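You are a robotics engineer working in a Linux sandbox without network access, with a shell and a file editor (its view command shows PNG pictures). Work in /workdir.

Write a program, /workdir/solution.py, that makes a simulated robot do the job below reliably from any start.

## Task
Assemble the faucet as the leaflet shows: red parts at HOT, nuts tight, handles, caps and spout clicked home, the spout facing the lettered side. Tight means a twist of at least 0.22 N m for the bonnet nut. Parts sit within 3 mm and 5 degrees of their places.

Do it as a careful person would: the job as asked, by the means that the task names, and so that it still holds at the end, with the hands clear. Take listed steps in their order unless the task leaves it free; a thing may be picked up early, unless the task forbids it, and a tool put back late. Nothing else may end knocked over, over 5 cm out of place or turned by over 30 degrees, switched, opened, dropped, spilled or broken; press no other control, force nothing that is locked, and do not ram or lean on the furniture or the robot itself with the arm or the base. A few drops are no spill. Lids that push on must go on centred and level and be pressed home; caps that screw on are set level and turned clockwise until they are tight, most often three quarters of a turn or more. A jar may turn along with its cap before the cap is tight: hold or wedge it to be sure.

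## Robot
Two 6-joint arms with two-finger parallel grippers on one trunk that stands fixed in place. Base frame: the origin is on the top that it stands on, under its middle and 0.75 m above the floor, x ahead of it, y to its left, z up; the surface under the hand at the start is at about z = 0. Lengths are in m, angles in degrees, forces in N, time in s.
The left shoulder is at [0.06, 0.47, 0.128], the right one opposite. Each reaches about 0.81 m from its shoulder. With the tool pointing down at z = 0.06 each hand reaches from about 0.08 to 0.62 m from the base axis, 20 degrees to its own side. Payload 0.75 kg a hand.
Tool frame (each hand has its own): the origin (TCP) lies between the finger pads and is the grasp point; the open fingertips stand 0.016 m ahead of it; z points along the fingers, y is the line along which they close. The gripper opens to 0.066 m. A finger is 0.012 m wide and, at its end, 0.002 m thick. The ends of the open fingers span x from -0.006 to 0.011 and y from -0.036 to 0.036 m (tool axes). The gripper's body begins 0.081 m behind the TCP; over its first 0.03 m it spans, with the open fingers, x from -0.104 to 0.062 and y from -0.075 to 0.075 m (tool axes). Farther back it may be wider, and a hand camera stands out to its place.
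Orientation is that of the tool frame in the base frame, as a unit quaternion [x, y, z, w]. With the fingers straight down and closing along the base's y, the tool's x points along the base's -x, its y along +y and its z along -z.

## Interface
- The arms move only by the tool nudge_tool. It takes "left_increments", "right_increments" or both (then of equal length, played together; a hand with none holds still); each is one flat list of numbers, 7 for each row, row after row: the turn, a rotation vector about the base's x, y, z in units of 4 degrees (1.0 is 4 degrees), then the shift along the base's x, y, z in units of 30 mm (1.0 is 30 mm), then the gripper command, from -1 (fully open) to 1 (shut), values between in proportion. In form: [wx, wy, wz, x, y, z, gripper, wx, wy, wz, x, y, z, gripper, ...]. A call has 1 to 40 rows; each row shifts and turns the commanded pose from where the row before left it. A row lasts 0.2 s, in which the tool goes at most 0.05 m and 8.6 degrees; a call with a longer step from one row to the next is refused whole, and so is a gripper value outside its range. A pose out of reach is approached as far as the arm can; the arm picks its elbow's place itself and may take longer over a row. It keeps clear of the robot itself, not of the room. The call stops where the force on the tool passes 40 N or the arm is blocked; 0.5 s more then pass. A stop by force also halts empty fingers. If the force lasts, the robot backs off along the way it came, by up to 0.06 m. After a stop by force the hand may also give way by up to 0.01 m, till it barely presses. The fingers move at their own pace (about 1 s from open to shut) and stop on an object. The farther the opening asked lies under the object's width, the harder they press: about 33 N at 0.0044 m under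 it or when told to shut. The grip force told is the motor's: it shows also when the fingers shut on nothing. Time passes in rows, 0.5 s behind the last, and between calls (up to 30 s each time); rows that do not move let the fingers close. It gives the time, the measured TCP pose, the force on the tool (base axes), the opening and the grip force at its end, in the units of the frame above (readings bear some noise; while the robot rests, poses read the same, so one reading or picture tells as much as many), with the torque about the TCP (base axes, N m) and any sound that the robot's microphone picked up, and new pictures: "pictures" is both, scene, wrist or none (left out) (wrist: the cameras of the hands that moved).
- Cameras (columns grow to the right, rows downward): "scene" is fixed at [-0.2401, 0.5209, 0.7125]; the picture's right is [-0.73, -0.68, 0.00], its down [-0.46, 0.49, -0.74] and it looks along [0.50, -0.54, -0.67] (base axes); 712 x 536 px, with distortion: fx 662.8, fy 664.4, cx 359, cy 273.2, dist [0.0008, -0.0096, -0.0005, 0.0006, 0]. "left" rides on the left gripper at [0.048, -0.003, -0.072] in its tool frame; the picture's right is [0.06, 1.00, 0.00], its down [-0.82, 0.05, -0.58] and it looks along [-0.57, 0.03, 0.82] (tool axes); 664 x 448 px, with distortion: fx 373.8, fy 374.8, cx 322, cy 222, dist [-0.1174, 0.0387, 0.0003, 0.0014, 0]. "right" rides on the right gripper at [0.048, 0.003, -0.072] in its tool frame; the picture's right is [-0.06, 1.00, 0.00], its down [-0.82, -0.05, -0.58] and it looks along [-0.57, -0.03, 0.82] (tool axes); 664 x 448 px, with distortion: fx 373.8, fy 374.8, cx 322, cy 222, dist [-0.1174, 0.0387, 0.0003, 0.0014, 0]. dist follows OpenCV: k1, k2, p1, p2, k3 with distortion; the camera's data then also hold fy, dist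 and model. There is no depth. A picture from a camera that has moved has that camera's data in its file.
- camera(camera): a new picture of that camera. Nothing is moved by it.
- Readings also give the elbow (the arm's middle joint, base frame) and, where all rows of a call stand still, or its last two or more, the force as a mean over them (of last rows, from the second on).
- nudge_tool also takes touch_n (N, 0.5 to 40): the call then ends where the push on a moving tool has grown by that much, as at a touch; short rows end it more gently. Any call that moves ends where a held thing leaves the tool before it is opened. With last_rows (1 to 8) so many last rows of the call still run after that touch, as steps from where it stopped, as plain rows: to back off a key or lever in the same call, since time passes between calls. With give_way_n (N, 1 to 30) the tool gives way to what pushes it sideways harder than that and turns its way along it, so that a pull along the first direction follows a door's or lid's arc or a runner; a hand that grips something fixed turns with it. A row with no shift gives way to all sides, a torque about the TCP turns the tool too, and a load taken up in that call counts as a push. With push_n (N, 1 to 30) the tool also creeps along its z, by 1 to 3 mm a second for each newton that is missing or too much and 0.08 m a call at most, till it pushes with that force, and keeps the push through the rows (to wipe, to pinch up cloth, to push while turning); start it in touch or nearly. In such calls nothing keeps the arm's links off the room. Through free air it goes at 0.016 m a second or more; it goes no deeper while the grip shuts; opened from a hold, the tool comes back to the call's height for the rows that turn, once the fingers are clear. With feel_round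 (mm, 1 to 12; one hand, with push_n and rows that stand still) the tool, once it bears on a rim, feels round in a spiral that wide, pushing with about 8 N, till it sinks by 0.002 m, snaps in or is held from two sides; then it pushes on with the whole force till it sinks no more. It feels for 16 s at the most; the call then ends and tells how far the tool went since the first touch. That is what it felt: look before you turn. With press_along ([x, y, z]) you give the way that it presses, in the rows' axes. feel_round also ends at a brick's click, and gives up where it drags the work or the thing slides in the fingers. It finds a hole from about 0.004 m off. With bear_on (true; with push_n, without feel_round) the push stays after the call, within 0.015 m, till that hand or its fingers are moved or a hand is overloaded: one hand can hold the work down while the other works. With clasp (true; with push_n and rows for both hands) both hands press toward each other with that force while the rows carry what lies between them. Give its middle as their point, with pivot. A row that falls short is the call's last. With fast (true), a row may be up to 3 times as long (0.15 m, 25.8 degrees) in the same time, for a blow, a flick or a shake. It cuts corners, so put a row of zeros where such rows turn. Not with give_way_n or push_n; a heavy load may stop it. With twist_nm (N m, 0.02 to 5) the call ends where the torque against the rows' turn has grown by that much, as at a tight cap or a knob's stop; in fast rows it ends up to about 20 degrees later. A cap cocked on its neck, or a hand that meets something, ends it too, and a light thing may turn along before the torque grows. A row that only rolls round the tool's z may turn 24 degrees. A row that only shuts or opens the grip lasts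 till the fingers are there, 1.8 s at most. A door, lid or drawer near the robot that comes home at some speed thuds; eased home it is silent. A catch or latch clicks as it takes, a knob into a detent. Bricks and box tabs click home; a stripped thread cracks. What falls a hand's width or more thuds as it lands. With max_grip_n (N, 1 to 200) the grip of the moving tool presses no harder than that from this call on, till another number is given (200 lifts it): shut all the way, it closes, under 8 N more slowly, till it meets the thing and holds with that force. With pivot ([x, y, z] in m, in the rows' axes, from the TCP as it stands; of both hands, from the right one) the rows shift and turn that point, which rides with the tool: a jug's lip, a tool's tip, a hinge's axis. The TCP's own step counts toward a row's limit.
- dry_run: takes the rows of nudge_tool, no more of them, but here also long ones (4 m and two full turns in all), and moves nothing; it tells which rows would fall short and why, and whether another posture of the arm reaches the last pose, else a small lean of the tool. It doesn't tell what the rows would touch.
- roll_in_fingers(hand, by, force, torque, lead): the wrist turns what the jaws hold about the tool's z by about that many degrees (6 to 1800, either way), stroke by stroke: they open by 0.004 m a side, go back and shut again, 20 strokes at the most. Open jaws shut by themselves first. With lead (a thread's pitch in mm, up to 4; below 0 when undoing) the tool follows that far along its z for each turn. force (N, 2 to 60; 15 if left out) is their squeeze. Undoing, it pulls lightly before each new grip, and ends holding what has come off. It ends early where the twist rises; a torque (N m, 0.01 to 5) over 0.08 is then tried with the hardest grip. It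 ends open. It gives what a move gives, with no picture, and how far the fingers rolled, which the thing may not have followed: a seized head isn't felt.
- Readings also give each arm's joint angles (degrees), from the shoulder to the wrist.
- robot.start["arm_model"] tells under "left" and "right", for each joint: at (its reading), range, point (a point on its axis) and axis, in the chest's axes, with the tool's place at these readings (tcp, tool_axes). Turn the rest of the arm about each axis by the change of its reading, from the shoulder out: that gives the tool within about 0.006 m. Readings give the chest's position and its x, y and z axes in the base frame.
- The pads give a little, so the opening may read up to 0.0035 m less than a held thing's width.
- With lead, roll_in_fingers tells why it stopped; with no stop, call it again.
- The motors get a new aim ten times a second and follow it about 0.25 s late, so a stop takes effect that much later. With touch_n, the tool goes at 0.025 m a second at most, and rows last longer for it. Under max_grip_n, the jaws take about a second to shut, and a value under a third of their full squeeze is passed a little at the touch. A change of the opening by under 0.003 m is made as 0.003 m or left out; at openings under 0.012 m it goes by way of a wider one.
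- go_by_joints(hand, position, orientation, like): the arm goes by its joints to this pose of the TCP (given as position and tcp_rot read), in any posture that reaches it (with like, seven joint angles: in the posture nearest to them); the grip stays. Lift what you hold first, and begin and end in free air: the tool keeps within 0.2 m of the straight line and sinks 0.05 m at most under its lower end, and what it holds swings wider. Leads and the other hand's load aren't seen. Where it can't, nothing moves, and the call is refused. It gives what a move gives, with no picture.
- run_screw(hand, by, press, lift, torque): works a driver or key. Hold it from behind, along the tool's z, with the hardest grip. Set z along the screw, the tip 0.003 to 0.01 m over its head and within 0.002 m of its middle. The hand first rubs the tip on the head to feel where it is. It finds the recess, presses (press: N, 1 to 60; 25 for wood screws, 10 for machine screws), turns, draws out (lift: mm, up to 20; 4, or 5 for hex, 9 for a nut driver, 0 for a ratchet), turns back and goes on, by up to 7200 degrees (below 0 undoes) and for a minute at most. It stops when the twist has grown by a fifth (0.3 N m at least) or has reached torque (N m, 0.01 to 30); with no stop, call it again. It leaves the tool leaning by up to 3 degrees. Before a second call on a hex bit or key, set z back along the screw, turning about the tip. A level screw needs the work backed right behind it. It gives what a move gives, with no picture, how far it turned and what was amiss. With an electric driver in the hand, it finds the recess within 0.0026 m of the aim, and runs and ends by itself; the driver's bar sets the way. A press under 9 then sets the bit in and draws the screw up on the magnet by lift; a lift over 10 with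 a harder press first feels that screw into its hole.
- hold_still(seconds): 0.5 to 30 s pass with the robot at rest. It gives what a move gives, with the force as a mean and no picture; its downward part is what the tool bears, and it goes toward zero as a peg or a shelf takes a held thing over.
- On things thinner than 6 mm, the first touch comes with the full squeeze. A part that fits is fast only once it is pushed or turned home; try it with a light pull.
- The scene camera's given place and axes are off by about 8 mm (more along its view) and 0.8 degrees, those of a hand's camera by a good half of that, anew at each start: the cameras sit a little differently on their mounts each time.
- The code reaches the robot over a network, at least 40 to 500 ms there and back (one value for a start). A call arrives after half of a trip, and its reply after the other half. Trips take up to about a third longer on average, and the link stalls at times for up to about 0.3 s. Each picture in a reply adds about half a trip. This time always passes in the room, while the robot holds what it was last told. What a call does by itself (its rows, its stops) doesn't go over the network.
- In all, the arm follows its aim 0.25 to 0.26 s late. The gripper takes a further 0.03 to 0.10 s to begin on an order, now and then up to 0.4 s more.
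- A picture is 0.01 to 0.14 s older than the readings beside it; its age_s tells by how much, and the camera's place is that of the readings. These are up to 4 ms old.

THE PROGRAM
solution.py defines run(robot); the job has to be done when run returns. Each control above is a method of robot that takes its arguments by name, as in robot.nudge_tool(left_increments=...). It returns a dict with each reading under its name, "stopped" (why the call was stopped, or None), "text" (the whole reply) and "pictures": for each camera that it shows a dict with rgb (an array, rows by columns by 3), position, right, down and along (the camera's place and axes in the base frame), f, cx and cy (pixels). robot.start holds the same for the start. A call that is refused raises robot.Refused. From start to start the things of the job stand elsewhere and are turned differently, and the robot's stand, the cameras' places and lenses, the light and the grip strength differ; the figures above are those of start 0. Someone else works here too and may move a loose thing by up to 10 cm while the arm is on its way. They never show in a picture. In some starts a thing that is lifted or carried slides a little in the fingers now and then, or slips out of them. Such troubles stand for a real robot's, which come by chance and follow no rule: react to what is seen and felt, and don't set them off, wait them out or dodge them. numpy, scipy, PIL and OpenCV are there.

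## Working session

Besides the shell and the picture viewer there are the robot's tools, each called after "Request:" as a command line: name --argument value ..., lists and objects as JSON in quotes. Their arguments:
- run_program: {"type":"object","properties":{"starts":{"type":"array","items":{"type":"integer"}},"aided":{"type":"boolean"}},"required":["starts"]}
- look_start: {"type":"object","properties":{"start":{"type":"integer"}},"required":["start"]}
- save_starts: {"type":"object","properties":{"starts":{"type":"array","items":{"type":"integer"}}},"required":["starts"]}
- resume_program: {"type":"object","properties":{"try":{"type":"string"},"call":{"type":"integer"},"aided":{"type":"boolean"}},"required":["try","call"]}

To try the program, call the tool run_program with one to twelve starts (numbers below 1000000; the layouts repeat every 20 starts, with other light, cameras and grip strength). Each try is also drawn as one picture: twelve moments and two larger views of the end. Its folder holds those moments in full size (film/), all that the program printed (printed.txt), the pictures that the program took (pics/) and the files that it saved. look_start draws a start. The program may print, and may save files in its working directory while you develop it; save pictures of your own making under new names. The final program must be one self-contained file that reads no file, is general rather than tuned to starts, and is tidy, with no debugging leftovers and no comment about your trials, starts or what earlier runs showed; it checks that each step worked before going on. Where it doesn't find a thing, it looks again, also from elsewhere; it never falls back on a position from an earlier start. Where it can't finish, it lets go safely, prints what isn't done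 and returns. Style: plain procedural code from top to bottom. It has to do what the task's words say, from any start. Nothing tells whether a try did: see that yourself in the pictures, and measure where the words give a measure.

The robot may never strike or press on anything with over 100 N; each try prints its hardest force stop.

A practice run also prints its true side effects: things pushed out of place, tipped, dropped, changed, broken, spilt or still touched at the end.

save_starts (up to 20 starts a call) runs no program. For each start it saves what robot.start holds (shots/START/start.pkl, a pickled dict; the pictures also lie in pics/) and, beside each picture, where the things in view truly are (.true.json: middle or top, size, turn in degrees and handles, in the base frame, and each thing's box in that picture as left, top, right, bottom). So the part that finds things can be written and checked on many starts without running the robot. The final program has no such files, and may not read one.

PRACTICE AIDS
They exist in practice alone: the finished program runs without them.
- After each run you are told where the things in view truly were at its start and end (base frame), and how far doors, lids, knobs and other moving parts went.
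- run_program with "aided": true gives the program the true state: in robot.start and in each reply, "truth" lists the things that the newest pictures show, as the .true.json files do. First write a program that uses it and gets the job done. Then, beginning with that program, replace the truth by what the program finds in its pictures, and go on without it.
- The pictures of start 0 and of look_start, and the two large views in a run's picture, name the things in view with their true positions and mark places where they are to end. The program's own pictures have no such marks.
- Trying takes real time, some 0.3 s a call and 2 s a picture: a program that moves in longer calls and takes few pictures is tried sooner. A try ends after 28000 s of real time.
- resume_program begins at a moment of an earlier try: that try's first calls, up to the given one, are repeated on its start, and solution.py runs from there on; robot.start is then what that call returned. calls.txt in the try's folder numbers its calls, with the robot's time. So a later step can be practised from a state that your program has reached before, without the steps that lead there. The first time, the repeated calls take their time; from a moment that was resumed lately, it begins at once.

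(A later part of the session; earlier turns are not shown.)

```bash
cd /workdir; cat src/60_find.py src/30_see.py
```

```text
# ---------------------------------------------------------------- finding things on the table

BOARD = np.array([0.13, 0.12, 0.004])  # half sizes of a parts board
HOLDER = np.array([0.0895, 0.072, 0.0])  # where the spout stands on the trim board
MIDDLE = {"valve": 18, "nut": 8, "bell": 17, "sleeve": 12, "handle": 13, "cap": 6, "spout": 26}  # mm up each part's axis
USUAL = {"valve": 0.57, "nut": 0.68, "bell": 0.42, "sleeve": 0.45, "handle": 0.38, "cap": 0.72, "spout": 0.35}  # score of a true fit
SURE = {"valve": 0.35, "nut": 0.4, "bell": 0.35, "sleeve": 0.35, "handle": 0.3, "cap": 0.4, "spout": 0.3}  # least share of edges from near by
KIT = ([(kind, colour) for kind in ("valve", "cap") for colour in ("red", "blue")]
       + 2 * [("nut", None), ("bell", None), ("handle", None)] + [("sleeve", None), ("spout", None)])
COMPASS = [(np.cos(a), np.sin(a)) for a in np.arange(16) * np.pi / 8]
LEAFLET = (0.21, 0.277, 17.0)  # half width, length up its face, lean


def square_grid(reach, step):
    ticks = np.arange(-reach, reach + step / 2, step)
    return np.array([[x, y, 0.0] for x in ticks for y in ticks])


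def scan(views, outline, poses, offsets, gap):
    """Slide an outline, in each of its poses, over the views; gives (score, pose) pairs, the best first."""
    results = []
    for T in poses:
        total, count, size = np.zeros(len(offsets)), np.zeros(len(offsets)), 1
        for view in views:
            edges = carried(T, outline(apply(inverse(T), view.camera[:3, 3])))
            pixels, step = project(view, edges[:, None, :3] + offsets), gap * edge_pixels(view, edges)[1][:, None]
            across, along = (sample(view.lab, pixels + d) - sample(view.lab, pixels - d) for d in (step, step[..., ::-1] * [-1, 1]))
            colour, seen, size = edges[:, None, 9:], in_sight(view, pixels), len(edges)
            strength = np.where(colour.any(2), (across * colour).sum(2), np.linalg.norm(across, axis=2))
            total += (np.clip((strength - np.linalg.norm(along, axis=2)) / 8, 0, 1) * seen).sum(0)
            count += seen.sum(0)
        score = total / (count + 0.3 * size)
        results.append((score.max(), shifted(T, offsets[score.argmax()])))
    return sorted(results, key=lambda result: -result[0])


def find_outline(views, edges, guess, reach):
    """The pose of a large thing that stands within reach of the guess, and how well it fits."""
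    for turn, reach, step, gap in ((24, reach, 0.008, 5), (4, 0.012, 0.002, 2)):
        poses = [guess @ pose([0, 0, 0], spin(UP, yaw)) for yaw in np.linspace(-turn, turn, 13)]
        score, guess = scan(views, lambda eye: edges, poses, square_grid(reach, step), gap)[0]
    return score, guess


def find_scenery(views):
    """Place the two boards, the spout's holder and the leaflet."""
    x, y, z = BOARD
    corners = np.array([[x, y, 2 * z], [-x, y, 2 * z], [-x, -y, 2 * z], [x, -y, 2 * z]])
    rim = np.concatenate([line_edge(a, b, 12, unit((a + b) * [1, 1, 0]), (0, 0, 0.7))
                          for a, b in zip(corners, np.roll(corners, -1, 0))])
    boards = [find_outline([view for view in views if view.hand == hand], rim,
                           S.body @ pose([0.02, 0.3 * SIDE[hand], 0]), 0.1) for hand in HANDS]
    half, length, lean = LEAFLET
    face = pose([0, 0, 0], spin([0, 1, 0], lean))
    rim = [line_edge((0, -half, 0), (0, half, 0), 24, (0, 0, -1), (-0.4, 0, 0.6))]
    rim += [line_edge((0, side * half, 0), (0, side * half, 0.15), 12, (0, side, 0), (-0.4, 0, 0.6)) for side in (1, -1)]
    leaflet = find_outline(views, carried(face, np.concatenate(rim)), S.body @ pose([0.2, 0.02, 0]), 0.14)
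    S.boards = np.array([solid(T @ pose(z * UP), BOARD) for _, T in boards])
    S.holder = boards[1][1] @ pose(HOLDER)
    S.scenery = [solid(S.holder @ pose(0.015 * UP), [0.023, 0.023, 0.015]),
                 solid(leaflet[1] @ face @ pose([0.145, 0, length / 2]), [0.15, half + 0.003, length / 2 + 0.02])]
    return min(score for score, _ in boards + [leaflet])


def oddness(view):
    """How far each pixel stands out from its surroundings: as red, as blue, and in any way."""
    packed = np.clip(view.lab * [2, 1, 1] + [0, 128, 128], 0, 255).astype(np.uint8)
    around = (cv2.medianBlur(packed, 81) - np.float32([0, 128, 128])) / np.float32([2, 1, 1])
    a, b = view.lab[..., 1], view.lab[..., 2]
    maps = np.dstack([(a - 0.5 * np.abs(b) - 10) / 12, (-b - 6) / 10, (np.linalg.norm(view.lab - around, axis=2) - 6) / 14])
    return cv2.GaussianBlur(np.clip(maps, 0, 1).astype(np.float32), (0, 0), 2.0)


def open_views(views, point, solids):
    """The views in which a point shows with nothing large in front of it, the nearest first."""
    views = [view for view in views if in_sight(view, project(view, point + square_grid(0.008, 0.016))).all()
             and gaps(solids, np.c_[np.linspace(point, view.camera[:3, 3], 40)[3:], np.zeros(37)]).min() > 0]
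    views.sort(key=lambda view: np.linalg.norm(view.camera[:3, 3] - point))
    return [view for view in views if view.hand == views[0].hand][:4]


def candidates(views, solids):
    """Places on the table that stand out in the views, each with its colour, the strongest first."""
    x, y = np.mgrid[0.02:0.66:0.004, -0.68:0.68:0.004]
    across, along, _ = np.abs(apply(inverse(S.body), np.dstack([x, y, 0 * x]))).transpose(2, 0, 1)
    points = np.dstack([x, y, 0.018 + ((across < BLOCK[0]) & (along < BLOCK[1])) * np.where(across < 0.03, PLATE, BLOCK[2])])
    total, count = np.zeros(x.shape + (3,)), np.zeros(x.shape)
    for view in views:
        pixels = project(view, points)
        distance = np.linalg.norm(points - view.camera[:3, 3], axis=2)
        ahead = (points - view.camera[:3, 3]) @ view.camera[:3, 2] > 0.6 * distance
        weight = in_sight(view, pixels) * ahead * (0.35 / np.maximum(distance, 0.3)) ** 4
        view.odd = oddness(view)
        total += sample(view.odd, pixels) * weight[..., None]
        count += weight
    free = gaps(solids, np.c_[points.reshape(-1, 3), np.zeros(x.size)]).reshape(x.shape) > 0.004
    free &= np.hypot(x - S.arm["left"].points[1, 0], np.abs(y) - S.arm["left"].points[1, 1]) < 0.68
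    found = []
    for k, (colour, blur) in enumerate((("red", 1.2), ("blue", 1.2), (None, 3.0))):
        level = cv2.GaussianBlur(total[..., k] / (count + 0.2) * free, (0, 0), blur)
        peaks = (level == cv2.dilate(level, np.ones((11, 11)))) & (level > 0.12)
        found += sorted(((level[i, j], colour, points[i, j]) for i, j in np.argwhere(peaks)), key=lambda c: -c[0])[:30]
    return found


def hull_points(kind, T):
    return np.concatenate([apply(T @ piece.pose, [[r * c, r * s, z] for r, z in piece.rz for c, s in COMPASS])
                           for piece in S.shapes[kind]])


def lowest(kind, T):
    return hull_points(kind, T)[:, 2].min()


def board_gap(points):
    """Level distance of points from the nearest board, below zero over one."""
    return gaps(S.boards * ([1] * 14 + [99, 1]), np.c_[points, np.zeros(len(points))])


def grounded(part):
    """The part's pose, with a small gap to the table or a board put down to the camera."""
    points = hull_points(part.kind, part.pose)
    gap = (points[:, 2] - 2 * BOARD[2] * (board_gap(points) < -0.002)).min()
    return shifted(part.pose, -gap * UP) if gap < 0.009 else part.pose


def attitudes(kind, upright):
    """The ways in which a part may rest: upright, or else leaning, lying and upside down."""
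    if kind == "spout":
        return [spin(UP, yaw) @ spin([1, 0, 0], roll) for yaw in range(0, 360, 10) for roll in (88, -88)]
    rolls = [spin(UP, yaw) for yaw in (range(0, 90, 15 if upright else 30) if kind == "handle" else [0])]
    tilts = [(0, 1)] if upright else [(20, 8), (40, 12), (90, 18), (160, 8), (180, 1)]
    return [spin(UP, yaw) @ spin([0, 1, 0], tilt) @ roll
            for tilt, count in tilts for yaw in np.arange(count) * 360 / count for roll in rolls]


def middle(part):
    return apply(part.pose, MIDDLE[part.kind] * MM * UP)


def overlap(view, part):
    """How much the part's place stands out and how plain its surroundings are, from 0 to 1."""
    edges = part_edges(part.kind, part.colour, apply(inverse(part.pose), view.camera[:3, 3]))
    if part.colour:
        edges = edges[(edges[:, 9:] == TINT[part.colour]).all(1)]
    hull = [cv2.convexHull(np.clip(project(view, apply(part.pose, edges[:, :3])), -2000, 2000).astype(np.int32))]
    inside = cv2.fillPoly(np.zeros_like(view.covered), hull, 1)
    around = cv2.polylines(inside.copy(), hull, True, 1, 30) - inside
    odd, free = view.odd[..., ("red", "blue", None).index(part.colour)], view.covered == 0
    inner, outer = ((odd * mask)[free].sum() / (mask[free].sum() + 1.0) for mask in (inside, around))
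    return np.sqrt(inner) * (1 - outer)


def resting(kind, point, upright):
    """Poses in which a part rests on the table with its middle over the point."""
    poses = [pose(point - R[:, 2] * MIDDLE[kind] * MM, R) for R in attitudes(kind, upright)]
    return [shifted(T, (point[2] - 0.014 - lowest(kind, T)) * UP) for T in poses]


def best_fit(kind, colour, poses, views, reaches):
    """The best of the fits from these poses; standing level and the right way up count as more likely."""
    fits = []
    for T in poses:
        part = new_part(kind, T, colour)
        part.share = fit_part(part, views, reaches, [0.01, 0.01, 0.004, 0.25, 0.25, 0.25])
        fits.append(part)
        axis = part.pose[:3, 2]
        if abs(axis[2]) > 0.75 and kind != "spout":
            centre, R = middle(part), swing(axis, np.sign(axis[2]) * UP) @ part.pose[:3, :3]
            level = new_part(kind, pose(centre - R[:, 2] * MIDDLE[kind] * MM, R), colour)
            level.share = fit_part(level, views, reaches[-3:], [0.01, 0.01, 0.004, 1e-3, 1e-3, 0.25])
            level.evidence += 0.12 * abs(level.evidence)
            fits.append(level)
    return max(fits, key=lambda part: part.evidence * (0.7 if part.pose[2, 2] < -0.5 and kind == "sleeve" else 1))


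def try_part(kind, colour, poses, views, reach):
    """The best fit of this kind of part within reach of any of the poses, with its score."""
    ranked = scan(views, lambda eye: part_edges(kind, colour, eye)[::2], poses, square_grid(reach, 0.003), 2)
    starts = ranked[:2 + min(len(poses) // 12, 3)] + [fit for fit in ranked if abs(fit[1][2, 2]) > 0.99][:2 * bool(colour)]
    part = best_fit(kind, colour, [T for _, T in starts], views, (6, 4, 3, 3, 2))
    part.score = part.share * min(part.tried / 70, 1) * np.mean([overlap(view, part) for view in views]) / USUAL[kind]
    part.score *= 0.7 ** sum(other.kind == kind and np.linalg.norm(middle(other) - middle(part)) < 0.02 for other in S.phantoms)
    return part


def likelihood(part):
    """A fit's score, lowered where a part would seldom be found that way."""
    astray = board_gap([middle(part)])[0] > 0.03
    return part.score * (0.85 if astray else 1) * (0.85 if part.pose[2, 2] < 0.9 else 1)


def taken(point):
    """Whether a known part is at this point."""
    return any(gaps(np.array(part_solids(part)), np.array([[*point, 0.0]]))[0] < 0.006 for part in S.parts)


def missing():
    """Kind and colour of each part whose place is not known."""
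    kit = list(KIT)
    for part in S.parts:
        kit.remove((part.kind, part.colour))
    return kit


def find_parts(views):
    """Add the missing parts that show in the views to the known ones."""
    solids, fits = obstacles(without=[part for part in S.parts if part.boss is None]), []
    places = [(colour, point, open_views(views, point, solids)) for _, colour, point in candidates(views, solids)]
    if ("spout", None) in missing():
        poses = [S.holder @ pose(0.009 * UP, spin(UP, yaw) @ spin([0, 1, 0], 2)) for yaw in range(0, 360, 6)]
        fits.append(try_part("spout", None, poses, [view for view in views if view.hand == "right"][-8:], 0.003))
    for colours, ways, least in ((("red", "blue"), (True, False), 0.6), ((None,), (True,), 0.65), ((None,), (False,), 0.55)):
        for colour, point, seen in [place for place in places if place[0] in colours and place[2] and not taken(place[1])][:20]:
            for kind, own in sorted(set(missing()), key=str):
                if own == colour and (kind, ways) != ("spout", (True,)):
                    poses = [T for upright in ways for T in resting(kind, point, upright)]
                    fits.append(try_part(kind, colour, poses, seen, 0.027 if kind in ("bell", "spout") else 0.015))
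        for part in sorted(fits, key=likelihood, reverse=True):
            if part.score > least and (part.kind, part.colour) in missing() and not taken(middle(part)):
                S.parts.append(part)
    return fits  #dev


# ---------------------------------------------------------------- pictures and edges

ANY = (0.0, 0.0, 0.0)  # an edge whose colours on either side are not known
FINGER = np.array([[-1.39, -0.07, 16.36], [6.0, -0.07, 16.35], [-25.48, 6.73, -50.05],
                   [8.54, 1.85, 16.0], [16.06, 18.78, -21.79]]) * MM


def project(view, points):
    """Pixels at which the view's camera sees points of the base frame."""
    X = (np.asarray(points) - view.camera[:3, 3]) @ view.camera[:3, :3]
    depth = np.maximum(X[..., 2], 1e-3)
    x, y = X[..., 0] / depth, X[..., 1] / depth
    k1, k2, p1, p2, k3 = view.dist
    r = np.minimum(x * x + y * y, 2.0)
    gain = 1 + r * (k1 + r * (k2 + r * k3))
    x, y = x * gain + 2 * p1 * x * y + p2 * (r + 2 * x * x), y * gain + p1 * (r + 2 * y * y) + 2 * p2 * x * y
    return np.stack([view.K[0, 0] * x + view.K[0, 2], view.K[1, 1] * y + view.K[1, 2]], -1)


def on_level(view, pixels, z):
    """Where the rays through these pixels meet the level z."""
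    flat = cv2.undistortPointsIter(np.asarray(pixels, float).reshape(-1, 1, 2), view.K, view.dist,
                                   None, None, (3, 20, 1e-7)).reshape(-1, 2)
    rays = np.c_[flat, np.ones(len(flat))] @ view.camera[:3, :3].T
    return view.camera[:3, 3] + rays * ((z - view.camera[2, 3]) / np.minimum(rays[:, 2], -1e-3))[:, None]


def sample(image, pixels):
    grid = pixels.reshape(len(pixels), -1, 2).astype(np.float32)
    values = cv2.remap(image, grid[..., 0], grid[..., 1], cv2.INTER_LINEAR, borderMode=cv2.BORDER_REPLICATE)
    return values.reshape(pixels.shape[:-1] + image.shape[2:])


def in_sight(view, pixels):
    """Which pixels lie in the picture and are not covered by the fingers or what they hold."""
    rows, columns = view.covered.shape
    u = np.clip(np.rint(pixels[..., 0]).astype(int), 0, columns - 1)
    v = np.clip(np.rint(pixels[..., 1]).astype(int), 0, rows - 1)
    return view.covered[v, u] == 0


def place_camera(view):
    """Set the view's camera pose and the fingers' outline from the present calibration."""
    view.tool = tool_pose(view.hand, view.q)
    view.camera = view.tool @ camera_mount(view.hand)
    view.covered = np.full(view.lab.shape[:2], 255, np.uint8)
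    view.covered[4:-4, 4:-4] = 0
    tip, corner, inner, outer_tip, outer = FINGER
    beyond = outer + 0.45 * (outer - outer_tip)
    outline = np.array([inner + 0.3 * (inner - tip), tip, corner, outer_tip, beyond,
                        [0.021, 0.06, -0.043], [0.0, 0.06, -0.075]])
    dense = np.concatenate([np.linspace(a, b, 12) for a, b in zip(outline, np.roll(outline, -1, 0))])
    for side in (1, -1):
        pixels = project(view, apply(view.tool, (dense + [0, view.width / 2, 0]) * [1, side, 1]))
        polygon = [np.rint(np.clip(pixels, -2000, 2000)).astype(np.int32)]
        cv2.fillPoly(view.covered, polygon, 255)
        cv2.polylines(view.covered, polygon, True, 255, 7)
    return view


def make_view(hand, picture):
    smooth = cv2.GaussianBlur(picture["rgb"].astype(np.float32) / 255, (0, 0), 0.8)
    K = np.array([[picture["f"], 0, picture["cx"]], [0, picture["fy"], picture["cy"]], [0, 0, 1]])
    arm = S.arm[hand]
    return place_camera(SimpleNamespace(hand=hand, q=arm.q.copy(), width=arm.width, K=K,
                                        dist=np.array(picture["dist"], float),
                                        lab=cv2.cvtColor(smooth, cv2.COLOR_RGB2Lab)))


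def look(hand):
    """A new picture from a hand's camera, taken at rest."""
    reply = stay(hand, pictures="wrist")
    pictures = reply["pictures"] if hand in reply["pictures"] else S.robot.camera(camera=hand)["pictures"]
    return make_view(hand, pictures[hand])


def line_edge(a, b, count, outward, colour):
    """Rows of [point, tangent, outward direction, change of Lab colour going outward] along a line."""
    a, b = np.array(a, float), np.array(b, float)
    points = a + ((np.arange(count) + 0.5) / count)[:, None] * (b - a)
    return np.c_[points, np.tile([*unit(b - a), *outward, *colour], (count, 1))]


def ring_edge(centre, radius, count, colour):
    """The same round a level circle."""
    a = np.arange(count) * 2 * np.pi / count
    out = np.c_[np.cos(a), np.sin(a), 0 * a]
    return np.c_[centre + radius * out, -out[:, 1], out[:, 0], 0 * a, out, np.tile(colour, (count, 1))]


def carried(T, edges):
    R = T[:3, :3].T
    return np.c_[apply(T, edges[:, :3]), edges[:, 3:6] @ R, edges[:, 6:9] @ R, edges[:, 9:]]


def edge_pixels(view, edges):
    """Pixels of edge points and their outward normals in the picture."""
    pixels = project(view, edges[:, :3])
    along = unit(project(view, edges[:, :3] + 1e-4 * edges[:, 3:6]) - pixels)
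    normals = np.c_[-along[:, 1], along[:, 0]]
    outward = project(view, edges[:, :3] + 1e-4 * edges[:, 6:9]) - pixels
    return pixels, normals * np.where((outward * normals).sum(1) < 0, -1, 1)[:, None]


def match_edges(view, edges, reach, masked=True):
    """Look for each edge point along its normal, up to reach pixels away."""
    pixels, normals = edge_pixels(view, edges)
    rows, columns = view.covered.shape
    inside = (pixels > 4).all(1) & (pixels < [columns - 5, rows - 5]).all(1)
    seen = in_sight(view, pixels) if masked else inside
    edges, pixels, normals = edges[seen], pixels[seen], normals[seen]
    if len(edges) == 0:
        return SimpleNamespace(points=np.zeros((0, 3)), pixels=pixels, normals=normals, weight=np.zeros(0), tried=0)
    s = np.arange(-reach - 1, reach + 1.01, 0.5)
    along = np.c_[-normals[:, 1], normals[:, 0]]
    grid = (pixels[:, None, None] + s[None, :, None, None] * normals[:, None, None]
            + np.array([-1.0, 0.0, 1.0])[None, None, :, None] * along[:, None, None])
    profile = sample(view.lab, grid).mean(2)
    change, s = profile[:, 2:] - profile[:, :-2], s[1:-1]
    colour = edges[:, None, 9:]
    strength = np.where(colour.any(2), (change * colour).sum(2), np.linalg.norm(change, axis=2))
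    a, b, c = strength[:, :-2], strength[:, 1:-1], strength[:, 2:]
    merit = np.where((b >= a) & (b >= c), np.sqrt(np.maximum(b, 0)), 0) * np.exp(-0.7 * (s[1:-1] / reach) ** 2)
    k, i = merit.argmax(1), np.arange(len(edges))
    a, b, c = a[i, k], b[i, k], c[i, k]
    offset = s[k + 1] + 0.25 * (a - c) / np.minimum(a - 2 * b + c, -1e-6)
    found = pixels + np.clip(offset, -reach, reach)[:, None] * normals
    good = (merit[i, k] > 0) & (b > 1.2) & (in_sight(view, found) | (not masked))
    return SimpleNamespace(points=edges[good, :3], pixels=found[good], normals=normals[good],
                           weight=np.minimum(b[good] / 4, 1.0), tried=len(edges))


def misfit(view, match, points, scale):
    """Distances in pixels of points from their edges, the gradients of these, and robust weights."""
    pixels = project(view, points)
    residual = ((pixels - match.pixels) * match.normals).sum(1)
    moved = project(view, points[None] + 1e-5 * np.eye(3)[:, None])
    gradient = ((moved - pixels) * match.normals).sum(2).T / 1e-5
    return residual, gradient, match.weight / (1 + (residual / scale) ** 2)
```

```bash
cd /workdir; cat src/40_body.py; cat devrun.py solution_dev.py sum.sh seg.sh
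```

```text
# ---------------------------------------------------------------- the faucet body and the calibration

BLOCK = np.array([55.0, 140.0, 41.8]) * MM  # half width, half length, height
PLATE = 56.5 * MM
BOSS = {"hot": np.array([0, 101.7, 75.7]) * MM, "middle": np.array([0, 0, 80.0]) * MM,
        "cold": np.array([0, -101.7, 75.7]) * MM}  # the middle of each mouth, in the body's frame
LABEL = np.array([[-51.0, 71.6], [-31.8, 71.6], [-31.8, 131.8], [-51.0, 131.8]]) * MM
ARM_DOUBT = np.r_[np.radians([1.5, 0.8, 0.8, 4.0, 2.0, 2.0]), [4 * MM] * 3, np.radians([0.45] * 3)]


def body_edges(eye):
    """Edges of the body that show from this point, both in the body's frame."""
    always, far, near = [], [], []
    for side, colour in ((1, (0, -0.8, 0.6)), (-1, (0, 0, 1))):
        corners = np.c_[LABEL * [1, side], [BLOCK[2]] * 4]
        for a, b in zip(corners, np.roll(corners, -1, 0)):
            count = int(np.linalg.norm(b - a) / (3.5 * MM))
            always.append(line_edge(a, b, count, unit(a + b - 2 * corners.mean(0)), colour))
        x, y, z = (BLOCK - 0.5 * MM) * [side, side, 1]
        far.append(line_edge((x, -0.13, z), (x, 0.13, z), 40, (side, 0, 0), (0.8, -0.6, 0)))
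        far.append(line_edge((-0.048, y, z), (0.048, y, z), 16, (0, side, 0), (0.8, -0.6, 0)))
        x = side * 27.5 * MM
        far.append(line_edge((x, -0.075, PLATE), (x, 0.075, PLATE), 30, (side, 0, 0), (0, 0.7, 0.7)))
    for name, mouth in BOSS.items():
        outer, bore, lip, depth = np.array((13.93, 9.3, 10.43, 1.4) if name == "middle" else (14.35, 10.39, 11.35, 1.2)) * MM
        if not any(part.boss == name for part in S.parts):
            far.append(ring_edge(mouth, outer, 32, (0, 0, -1)))
            far.append(ring_edge(mouth - depth * UP, bore, 32, (0.7, 0, 0.7)))
            near.append(ring_edge(mouth, lip, 32, (0.7, 0, 0.7)))
    edges = np.concatenate(always)
    for group, side in ((far, -1), (near, 1)):
        for edge in group:
            edges = np.r_[edges, edge[side * (unit(eye - edge[:, :3]) * edge[:, 6:9]).sum(1) > 0.03]]
    return edges


def match_body(view, body, reach):
    """Body edges found in the view, with their points in the body's frame."""
    edges = body_edges(apply(inverse(body), view.camera[:3, 3]))
    match = match_edges(view, carried(body, edges), reach)
    match.points = apply(inverse(body), match.points)
    return match


def match_fingers(view, reach):
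    """Finger edges found in the view, with their points in the tool's frame."""
    edges = []
    for side in (1, -1):
        tip, corner, inner, outer_tip, outer = (FINGER + [0, view.width / 2, 0]) * [1, side, 1]
        edges += [line_edge(tip + 0.15 * (corner - tip), corner + 0.15 * (tip - corner), 8, (0, -side, 0), (1, 0, 0)),
                  line_edge(tip + 0.05 * (inner - tip), inner, 24, (0, -side, 0), (1, 0, 0)),
                  line_edge(outer_tip + 0.05 * (outer - outer_tip), outer, 24, (0.8, 0.6 * side, 0.3), (1, 0, 0))]
    match = match_edges(view, carried(view.tool, np.concatenate(edges)), reach, masked=False)
    match.points = apply(inverse(view.tool), match.points)
    return match


def label_guess(view):
    """A rough pose of the body from the HOT and COLD labels in a view; None if neither shows whole."""
    a, b = view.lab[..., 1], view.lab[..., 2]
    found = []
    for side, mask in ((1, (a > 26) & (a > 1.15 * b)), (-1, b < -14)):
        mask = cv2.morphologyEx(mask.astype(np.uint8), cv2.MORPH_CLOSE, np.ones((3, 3), np.uint8))
        for contour in cv2.findContours(mask, cv2.RETR_EXTERNAL, cv2.CHAIN_APPROX_NONE)[0]:
            if cv2.contourArea(contour) < 200:
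                continue
            outline = (on_level(view, contour[:, 0], BLOCK[2])[:, :2] / MM).astype(np.float32)
            centre, (short, long), yaw = cv2.minAreaRect(outline)
            if short > long:
                short, long, yaw = long, short, yaw + 90
            filled = cv2.contourArea(cv2.convexHull(outline)) / (short * long + 1e-9)
            if 52 < long < 72 and 15 < short < 25 and filled > 0.88:
                found.append((side, np.array(centre) * MM, wrapped(yaw, 180)))
    if not found:
        return None
    R = spin(UP, np.median([yaw for _, _, yaw in found]))
    origins = [centre - R[:2, :2] @ (LABEL.mean(0) * [1, side]) for side, centre, _ in found]
    return pose([*np.median(origins, 0), 0.0], R)


def fit_body(view, body, reaches, doubt=(0.02, 0.02, 0.02, 0.1, 0.1, 0.1)):
    """Fit the body to one view; gives the last match, its good share and the pose."""
    start, doubt = body, np.array(doubt)
    for reach in reaches:
        match = match_body(view, body, reach)
        for _ in range(4):
            points = apply(body, match.points)
            r, g, w = misfit(view, match, points, max(0.6, reach / 5))
            J = np.c_[g, np.cross(points - body[:3, 3], g)]
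            step = np.linalg.solve(J.T * w @ J + np.diag(doubt ** -2), J.T * w @ r + difference(start, body) / doubt ** 2)
            body = nudged(body, -step)
    return match, (np.abs(r) < 1.0).sum() / max(match.tried, 1), body


def adjust():
    """Solve for joint offsets, camera mounts and the body's place from all edges matched so far."""
    for scale in (30, 10, 4, 2, 1, 0.7, 0.7):
        H, g = np.zeros((27, 27)), np.zeros(27)
        for k, hand in enumerate(HANDS):
            own = slice(12 * k, 12 * k + 12)
            H[own, own] += np.diag(ARM_DOUBT ** -2)
            g[own] += S.arm[hand].error / ARM_DOUBT ** 2
        H[24:, 24:] += np.eye(3)
        for view in S.calibration:
            first = 12 * HANDS.index(view.hand)
            tool, joints, axes = forward(view.hand, view.q + S.arm[view.hand].error[:6])
            view.camera = tool @ camera_mount(view.hand)
            for match, frame in ((view.body, S.body), (view.fingers, tool)):
                if match is None:
                    continue
                points = apply(frame, match.points)
                r, d, w = misfit(view, match, points, scale)
                J = np.zeros((len(r), 27))
                lever = np.cross(points - view.camera[:3, 3], d)
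                J[:, first + 6:first + 12] = -np.c_[d @ view.camera[:3, :3], lever @ view.camera[:3, :3]]
                if frame is S.body:
                    J[:, first:first + 6] = -(np.cross(axes[:, None], points[None] - joints[:, None]) * d).sum(2).T
                    J[:, 24:] = np.c_[d[:, :2], np.cross(points - frame[:3, 3], d)[:, 2]]
                H += 0.2 * J.T * w @ J
                g += 0.2 * J.T * w @ r
        step = -np.linalg.solve(H, g)
        for k, hand in enumerate(HANDS):
            S.arm[hand].error += step[12 * k:12 * k + 12]
        S.body = nudged(S.body, np.r_[step[24:26], 0, 0, 0, step[26]])


def calibrate_fingers(view):
    """Place the hand's camera on its mount from the outline of the empty fingers."""
    view.body = None
    S.calibration.append(view)
    for reach in (45, 30, 15, 8, 4):
        view.fingers = match_fingers(view, reach)
        adjust()
        place_camera(view)


def calibrate_body(view):
    """Add a view of the body to the calibration if its edges can be matched."""
    guesses = [guess for guess in (label_guess(view), S.body if S.body_seen else None) if guess is not None]
    fits = [fit_body(view, guess, (14, 10, 7, 5, 3, 3)) + (guess,) for guess in guesses]
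    if not fits:
        return False
    match, share, _, guess = max(fits, key=lambda fit: fit[1])
    if share < 0.6 or len(match.points) < 70:
        return False
    if not S.body_seen:
        S.body, S.body_seen = guess, True
    view.body, view.fingers = match, match_fingers(view, 4)
    S.calibration.append(view)
    adjust()
    return True


def refine_calibration():
    """Match all calibration views anew from the joint solution and solve again."""
    for reach in (5, 3):
        for view in S.calibration:
            place_camera(view)
            view.fingers = match_fingers(view, reach)
            if view.body is not None:
                view.body = match_body(view, S.body, reach)
        adjust()


"""dev harness: logging wrapper + checkpoints"""
import sys,os,pickle,time,copy,traceback
sys.path.insert(0,'/workdir')
import numpy as np
import prog as P
from prog import *
np.set_printoptions(precision=2,suppress=True,linewidth=170)
class Logged:
    def __init__(s,robot):
        s.robot=robot; s.start=robot.start; s.Refused=robot.Refused; s.n=0; s.truth=robot.start.get('truth'); s.tag=''
        os.makedirs('rec',exist_ok=True); s.f=open('log.pkl','wb'); s.txt=open('dev.txt','w'); s.last=robot.start; s.all={}
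        s.rec('start',{},robot.start)
    def say(s,*a):
        print(f'[{s.n} t{s.last.get("t",0):.0f}]',*a,file=s.txt,flush=True)
    def rec(s,name,kw,r):
        d={k:v for k,v in r.items() if k!='pictures'}; d.update(call=name,kw=kw,n=s.n,tag=s.tag)
        if 't' in r: s.last=r
        if r.get('truth'): s.truth=r['truth']
        if r.get('pictures'):
            extra={}
            if hasattr(S,'arm'): extra=dict(errors={h:a.error.copy() for h,a in S.arm.items()},body=getattr(S,'body',None))
            base=d if 't' in r else dict({k:v for k,v in s.last.items() if k!='pictures'},**d)
            pickle.dump(dict(base,pictures=r['pictures'],**extra),open(f'rec/{s.n:04d}.pkl','wb'))
        pickle.dump(d,s.f); s.f.flush()
        if name!='start' and (r.get('stopped') or r.get('heard')):
            s.say('   >>',name,str(r.get('stopped'))[:90],r.get('heard'))
    def __getattr__(s,name):
        f=getattr(s.robot,name)
        def call(**kw):
            r=f(**kw); s.n+=1; s.rec(name,kw,r); return r
        return call
def checkpoint(name):
    r=S.robot; d={k:v for k,v in vars(S).items() if k not in('robot','reply')}
    if 'calibration' in d: d['calibration']=[]
    pickle.dump(dict(state=d,n=r.n,t=r.last['t'],truth=r.truth),open(f'ck_{name}.pkl','wb')); r.say('CHECKPOINT',name,r.n)
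def restore(robot,run,name):
    c=pickle.load(open(f'/workdir/runs/{run}/ck_{name}.pkl','rb')); vars(S).update(c['state']); S.robot=Logged(robot); S.robot.n=c['n']
    S.robot.truth=S.robot.truth or c['truth']
    S.robot.say('restored',run,name,c['t'],robot.start.get('t'))
    take_readings(robot.start)
    return S.robot
def things(name,r=None):
    return [t for t in (r or S.robot.truth) if t['name']==name]
def calib_str():
    return ' | '.join(f"{h[0]} {np.degrees(a.error[:6]).round(1)} {(a.error[6:9]*1e3).round(1)} {np.degrees(a.error[9:]).round(1)}" for h,a in S.arm.items())+f" body {(S.body[:2,3]*1e3).round(1)} {heading(S.body[:3,0]):.2f}"
def err(hand,T):
    d=difference(T,tool_pose(hand)); return np.r_[d[:3]*1e3,np.degrees(d[3:])].round(2)
def readlog(run):
    out=[]
    with open(f'/workdir/runs/{run}/log.pkl','rb') as f:
        while True:
            try: out.append(pickle.load(f))
            except EOFError: return out
KIND={'hot valve':('valve','red'),'cold valve':('valve','blue'),'bonnet nut':('nut',None),'bell cover':('bell',None),'spout sleeve':('sleeve',None),'cross handle':('handle',None),'hot index cap':('cap','red'),'cold index cap':('cap','blue'),'gooseneck spout':('spout',None)}
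def gauge(truth):
    """transform taking true base coords to calibrated coords, from the body"""
    b=things('faucet body',truth)[0]; return S.body@inverse(pose([*b['centre'][:2],0],spin(UP,b['yaw']+90)))
def truth_parts(truth,G=np.eye(4)):
    out=[]
    for t in truth:
        if t['name'] in KIND and 'size' in t:
            k,c=KIND[t['name']]; c0=np.array(t['centre'])
            if k=='spout':
                R=spin(UP,t['yaw']-90); T=pose(c0-R@[0.0465,0,0.095],R)
            else:
                R=spin(UP,t['yaw'])@spin([0,1,0],t['tilt']); T=pose(c0-R[:,2]*t['size'][2]/2,R)
            p=new_part(k,G@T,c); p.truth=t; p.centre=apply(G,c0); out.append(p)
    return out
def truth_leaflet(truth):
    L=things('faucet leaflet',truth)
    if not L: return [solid(S.body@pose([0.38,0,0.1]),[0.2,0.33,0.17])]
    L=L[0]; F=pose([*L['centre'][:2],0],spin(UP,L['yaw']+90))@pose([-0.0965,0,0],spin([0,1,0],17))
    return [solid(F@pose([0.05,0,0.14]),[0.05,0.21,0.14])]
def ft(hand):
    r=S.reply; return f"F{np.round(r[hand+'_contact_force'],1)} M{np.round(r[hand+'_ft_torque'],2)} w{r[hand+'_grip_width']*1e3:.1f} g{r[hand+'_grip_force']}"
def dpose(A,B):
    d=difference(A,B); return np.r_[d[:3]*1e3,np.degrees(d[3:])].round(2)
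def find(kind,colour=None,k=0): return [p for p in S.parts if p.kind==kind and p.colour==colour][k]
def snap(name,v,pts=(),gamma=.8): cv2.imwrite(name+'.png',show(v,pts,gamma=gamma))
def show(v,pts=(),gamma=1):
    im=(255*cv2.cvtColor(v.lab,cv2.COLOR_Lab2BGR).clip(0,1)**gamma).astype(np.uint8)
    for k,Q in enumerate(pts):
        for u,w in Q:
            if abs(u)<3000 and abs(w)<3000: cv2.circle(im,(int(round(u)),int(round(w))),1,((0,255,0),(255,0,255),(255,255,0))[k%3],-1)
    return im[::-1,::-1].copy()
def outline(v,kind,colour,T): return project(v,apply(T,part_edges(kind,colour,apply(inverse(T),v.camera[:3,3]))[:,:3]))
def held_outline(v,hand):
    a=S.arm[hand]; return outline(v,a.held.kind,a.held.colour,v.tool@a.grip)
def body_outline(v): return project(v,apply(S.body,body_edges(apply(inverse(S.body),v.camera[:3,3]))[:,:3]))
def say(*a): S.robot.say(*a)
def shot(name,v,pts=()):
    os.makedirs('shots',exist_ok=True); cv2.imwrite(f'shots/{S.robot.n:04d}_{len(os.listdir("shots")):03d}_{name}.jpg',show(v,pts,gamma=.8))
def true_of(part,near):
    T=S.robot.truth
    if not T or not things('faucet body',T): return None
    c=[q for q in truth_parts(T,gauge(T)) if (q.kind,q.colour)==(part.kind,part.colour)]
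    return min(c,key=lambda q:np.linalg.norm(q.centre-near)) if c else None
def centre_of(kind,T): return apply(T,[0.0465,0,0.095]) if kind=='spout' else apply(T,STACKS[kind][-1][2]/2*MM*UP)
def held_truth(hand,G):
    p=S.arm[hand].held; T=tool_pose(hand)@G; c=centre_of(p.kind,T); q=true_of(p,c)
    return '' if q is None else f"TRUTH d{((q.centre-c)*1e3).round(1)} tilt {q.truth['tilt']} vs {angle(T[:3,2],UP):.0f}"
def seat_truth(p):
    c=centre_of(p.kind,seat_pose(p.kind,p.boss)); q=true_of(p,c)
    return '' if q is None else f"TRUTH d{((q.centre-c)*1e3).round(1)} tilt {q.truth['tilt']} yaw {q.truth['yaw']-things('faucet body')[0]['yaw']}"
def pose_truth(p):
    c=centre_of(p.kind,p.pose); q=true_of(p,c)
    return '' if q is None else f"TRUTH d{((q.centre-c)*1e3).round(1)} tilt {q.truth['tilt']}"
def where(): return ' < '.join(f.name for f in traceback.extract_tb(sys.exc_info()[2])[::-1][:6])
for _n in 'where pose_truth say shot err ft dpose outline held_outline body_outline checkpoint calib_str held_truth seat_truth'.split(): setattr(P,_n,globals()[_n])
def guarded(f,*a):
    try: f(*a)
    except Exception: say(traceback.format_exc())
import sys; sys.path.insert(0,'/workdir')
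from devrun import *
def run(robot):
    guarded(P.run,Logged(robot))
#!/bin/bash
# summary of a batch: ./sum.sh 025 [pattern]
for d in runs/$1_*; do echo "== $d"; grep -E "${2:-TROUBLE|RESULT|STUCK|LOOSE|END|Traceback|Error|missing|>>}" $d/dev.txt | grep -v "changed by as much\|rose to the torque\|None snap" | sed 's/  */ /g; s/\[ /[/g' | cut -c1-${3:-170}; done
#!/bin/bash
# ./seg.sh run from to
awk -v a=$2 -v b=$3 '{n=substr($1,2)+0; if(n>=a && n<=b) print}' runs/$1/dev.txt | sed 's/  */ /g; s/\[ /[/g; s/ t[0-9]*\]//' | cut -c1-${4:-175}
```

```bash
cd /workdir; cat tmp/lagdata.py; ./seg.sh 025_start0 60 135 150 | head -90
```

```text
import sys; sys.path.insert(0,'/workdir')
from devrun import *
out=[]
for run in sys.argv[1:]:
    L=readlog(run); st=pickle.load(open(f'runs/{run}/rec/0000.pkl','rb'))
    S.arm={h:load_arm(st,h) for h in HANDS}; take_readings(st)
    C={h:forward(h,S.arm[h].q)[0] for h in HANDS}; valid={h:True for h in HANDS}; epoch={h:0 for h in HANDS}
    for d in L[1:]:
        if 't' not in d: continue
        q0={h:S.arm[h].q.copy() for h in HANDS}; take_readings(d)
        for h in HANDS:
            rows=d['kw'].get(h+'_increments')
            if d['call']!='nudge_tool':
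                if d['kw'].get('hand')==h: epoch[h]+=1; C[h]=forward(h,S.arm[h].q)[0]
                continue
            if rows is None: continue
            for r in np.reshape(rows,(-1,7)): C[h]=nudged(C[h],np.r_[r[3:6]*0.03,np.radians(r[:3]*4)])
            if d['stopped'] or 'out of reach' in d['text']:
                C[h]=forward(h,S.arm[h].q)[0]; epoch[h]+=1; continue
            qc=solve_arm(h,C[h],S.arm[h].q)
            if qc is None: continue
            T,pts,ax=forward(h,S.arm[h].q)
            out.append(dict(run=run,n=d['n'],h=h,epoch=epoch[h],q=S.arm[h].q.copy(),dq=S.arm[h].q-q0[h],lag=qc-S.arm[h].q,F=np.array(d[h+'_contact_force']),J=jacobian(T,pts,ax),pts=pts,rows=len(rows)//7,t=d['t'],w=d[h+'_grip_width']))
pickle.dump(out,open('tmp/lag.pkl','wb')); print(len(out))
[60 refit red valve 0.58 [-0.21 -0.72 0.77 0. -0. 13.51] tilt 0 TRUTH d[1.4 0.2 -0.4] tilt 0
[67 at grasp [-0.15 -0.47 -0.24 0.11 0.18 0.03] F[-1.2 1.2 -2.1] M[-0.06 -0.06 0.03] w33.0 g0.1
[68 shut [0.16 -1.05 0.59 -0.01 0.13 -0.07] F[0. -0.1 -0.4] M[0.01 -0.02 -0.04] w12.6 g32.8
[70 held 0.55 firm [-0.93 0.03 0.06 -0.46 -0.09 -0.01] [17, 10, 9, 3] F[-0.6 0.5 -2.9] M[-0.1 -0.09 0.02] w12.6 g33.6 TRUTH d[1.5 0.3 0.2] tilt 0 vs 0
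[72 held 0.53 firm [0.52 -0.03 -0.03 -0.51 0.78 -0. ] [16, 6, -8, 5] F[-0.9 3.1 -0.8] M[-0.07 -0.03 -0.02] w12.6 g33.0 TRUTH d[0.3 0.5 0.6] tilt 1 vs 
[72 body 0.67 122 [-0.09 0.22 -0.14 0. 0.01 0.16]
[83 sink 0.0 [-1.1 -0.43 30.97 -0.56 -0.06 0.07] F[1.8 -5.3 1.2] M[0.05 0.04 0.02] w12.6 g32.8
[84 sink 0.0 [-0.17 -0.13 30.25 -0.49 -0.18 -0.44] F[-1.1 0.5 0.3] M[0.03 0.04 0.04] w12.6 g33.5
[85 sink 3.0 [-0.6 0.55 27.93 -0.08 0.05 -0.22] F[-0.2 2. -0.3] M[-0.08 -0.02 0.01] w12.6 g32.5
[86 sink 0.0 [0.4 0.54 24.05 -0.29 -0.33 -0.18] F[0.7 -0.9 1.4] M[0.07 0.05 0. ] w12.6 g33.2
[87 sink 0.0 [0.26 -0.99 23.05 -0.78 -0.35 -0.15] F[-0.3 0.5 0.6] M[0.05 0. 0. ] w12.6 g33.1
[88 sink 3.0 [-0.02 -0.52 22.07 -0.55 -0.25 -0.16] F[0. 1. 0.4] M[-0.07 -0.03 -0.02] w12.6 g33.3
[89 sink 6.0 [-0.48 0.53 19.47 -0.08 0.03 -0.14] F[-0.7 0.3 1.4] M[0.05 0. -0.01] w12.6 g33.1
[90 sink 3.0 [0.23 0.04 18. -0.08 -0.11 -0.16] F[-0.3 -0.3 1. ] M[0.09 0.08 -0.02] w12.6 g32.7
[91 sink 0.0 [-0.38 0.18 14.2 -0.31 -0.1 -0.03] F[-0.1 -1. 1.3] M[0.1 0. -0.01] w12.6 g33.6
[92 sink 0.0 [-0. 0.06 12.76 -0.43 -0.19 -0.01] F[0.4 -0.8 1.1] M[0.05 0.08 0. ] w12.6 g33.1
[93 sink 0.0 [0. 0.25 10.38 -0.15 -0.11 -0.03] F[0. 0.3 0.7] M[0.07 0.03 0. ] w12.6 g33.1
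[94 sink 0.0 [-0.53 -0.01 7.01 -0.36 -0.24 -0.01] F[1.1 -0.5 0.9] M[0.05 0.06 0.02] w12.6 g32.3
[95 sink 0.0 [-0.08 -0.65 6.3 -0.59 -0.28 -0.02] F[-2.4 3.1 1.8] M[0.15 0.07 0.01] w12.6 g32.8
[96 sink 3.0 [-0.15 0.05 4.77 -0.28 -0.1 -0.48] F[-0.3 2.1 -0.7] M[-0.06 -0.03 -0.03] w12.6 g32.7
[97 sink 0.0 [-0.32 -0.07 1.49 -0.48 -0.27 -0.07] F[0. -2.2 1.7] M[0.03 0.04 0.01] w12.6 g33.0
[98 sink 0.0 [-0.27 -0.1 0.38 -0.33 -0.18 -0.07] F[-1.8 1.2 -0.4] M[-0.14 0.01 0.01] w12.6 g33.2
[99 sink 3.0 [-0.32 -0.08 0.07 -0.27 -0.12 -0.05] F[-0.1 -0.7 2.8] M[0.07 0.1 0. ] w12.6 g32.7
[100 sink 6.0 [-0.29 -0.12 -0.06 -0.29 -0.13 -0.05] F[-0.9 -0.7 8.9] M[0.14 0.06 0. ] w12.6 g33.0
[107 body 0.92 124 [0.18 0.16 -0.06 -0.02 0.04 -0.14]
[107 measure red valve 0.37 [0.5 -0.6 0.63 0.47 -0.55 -0. ] [-2, 1, 2, -15, -20, -18] TRUTH d[0. -0.7 0. ] tilt 0 yaw 45.0
[107 RESULT red valve hot False 0.6 0.7 -0.0
[107 CHECKPOINT step1 107
[107 PLAN blue valve cold left 14.8 tilt 20 at [183. 179. 9.] to [144. -36. 0.]
[111 refit blue valve 0.68 [-0.23 0.1 -0.99 -0.43 -0.39 -4.12] tilt 1 TRUTH d[0.6 0. -0.6] tilt 0
[113 at grasp [-0.3 0.75 -0.93 0.27 0.41 -0.23] F[-0.5 -0.6 2. ] M[0.08 0.08 -0.05] w33.6 g0.0
[114 shut [0.07 0.65 -1.67 0.29 0.37 -0.14] F[1.1 0.3 8. ] M[0.01 0.05 -0.02] w12.3 g32.6
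[116 held 0.73 LOOSE [-4.67 0.09 3. -0.05 0.8 0.43] [12, 19, 10, 12] F[1.3 -1.2 -1.8] M[-0.02 0. -0.04] w12.3 g32.4 TRUTH d[0.9 2.2 1.1] tilt 1 vs 1
[118 held 0.77 firm [-0. 0.04 0.1 -0.01 -0.09 0.02] [31, 21, 20, 22] F[-1.4 4.6 -0.8] M[-0.09 -0.03 0.02] w12.3 g33.2 TRUTH d[0.3 1.5 0.7] tilt 1 vs 1
[123 >> nudge_tool stopped in row 6 (left hand): the force on the tool changed by as much as was asked; the c None
[123 down [-1.5 3. -0.21 0.04 0.52 0.09] F[0.2 2.1 -0.1] M[-0.09 -0.03 0.09] w12.3 g33.1
[126 PLAN blue valve cold right 4.8 tilt 15 at [144. -36. 0.] to None
[131 refit blue valve 0.68 [-4.01 4.34 1.2 -0. -0. 2.44] tilt 0 TRUTH d[-0.4 0.2 -1.3] tilt 0
```

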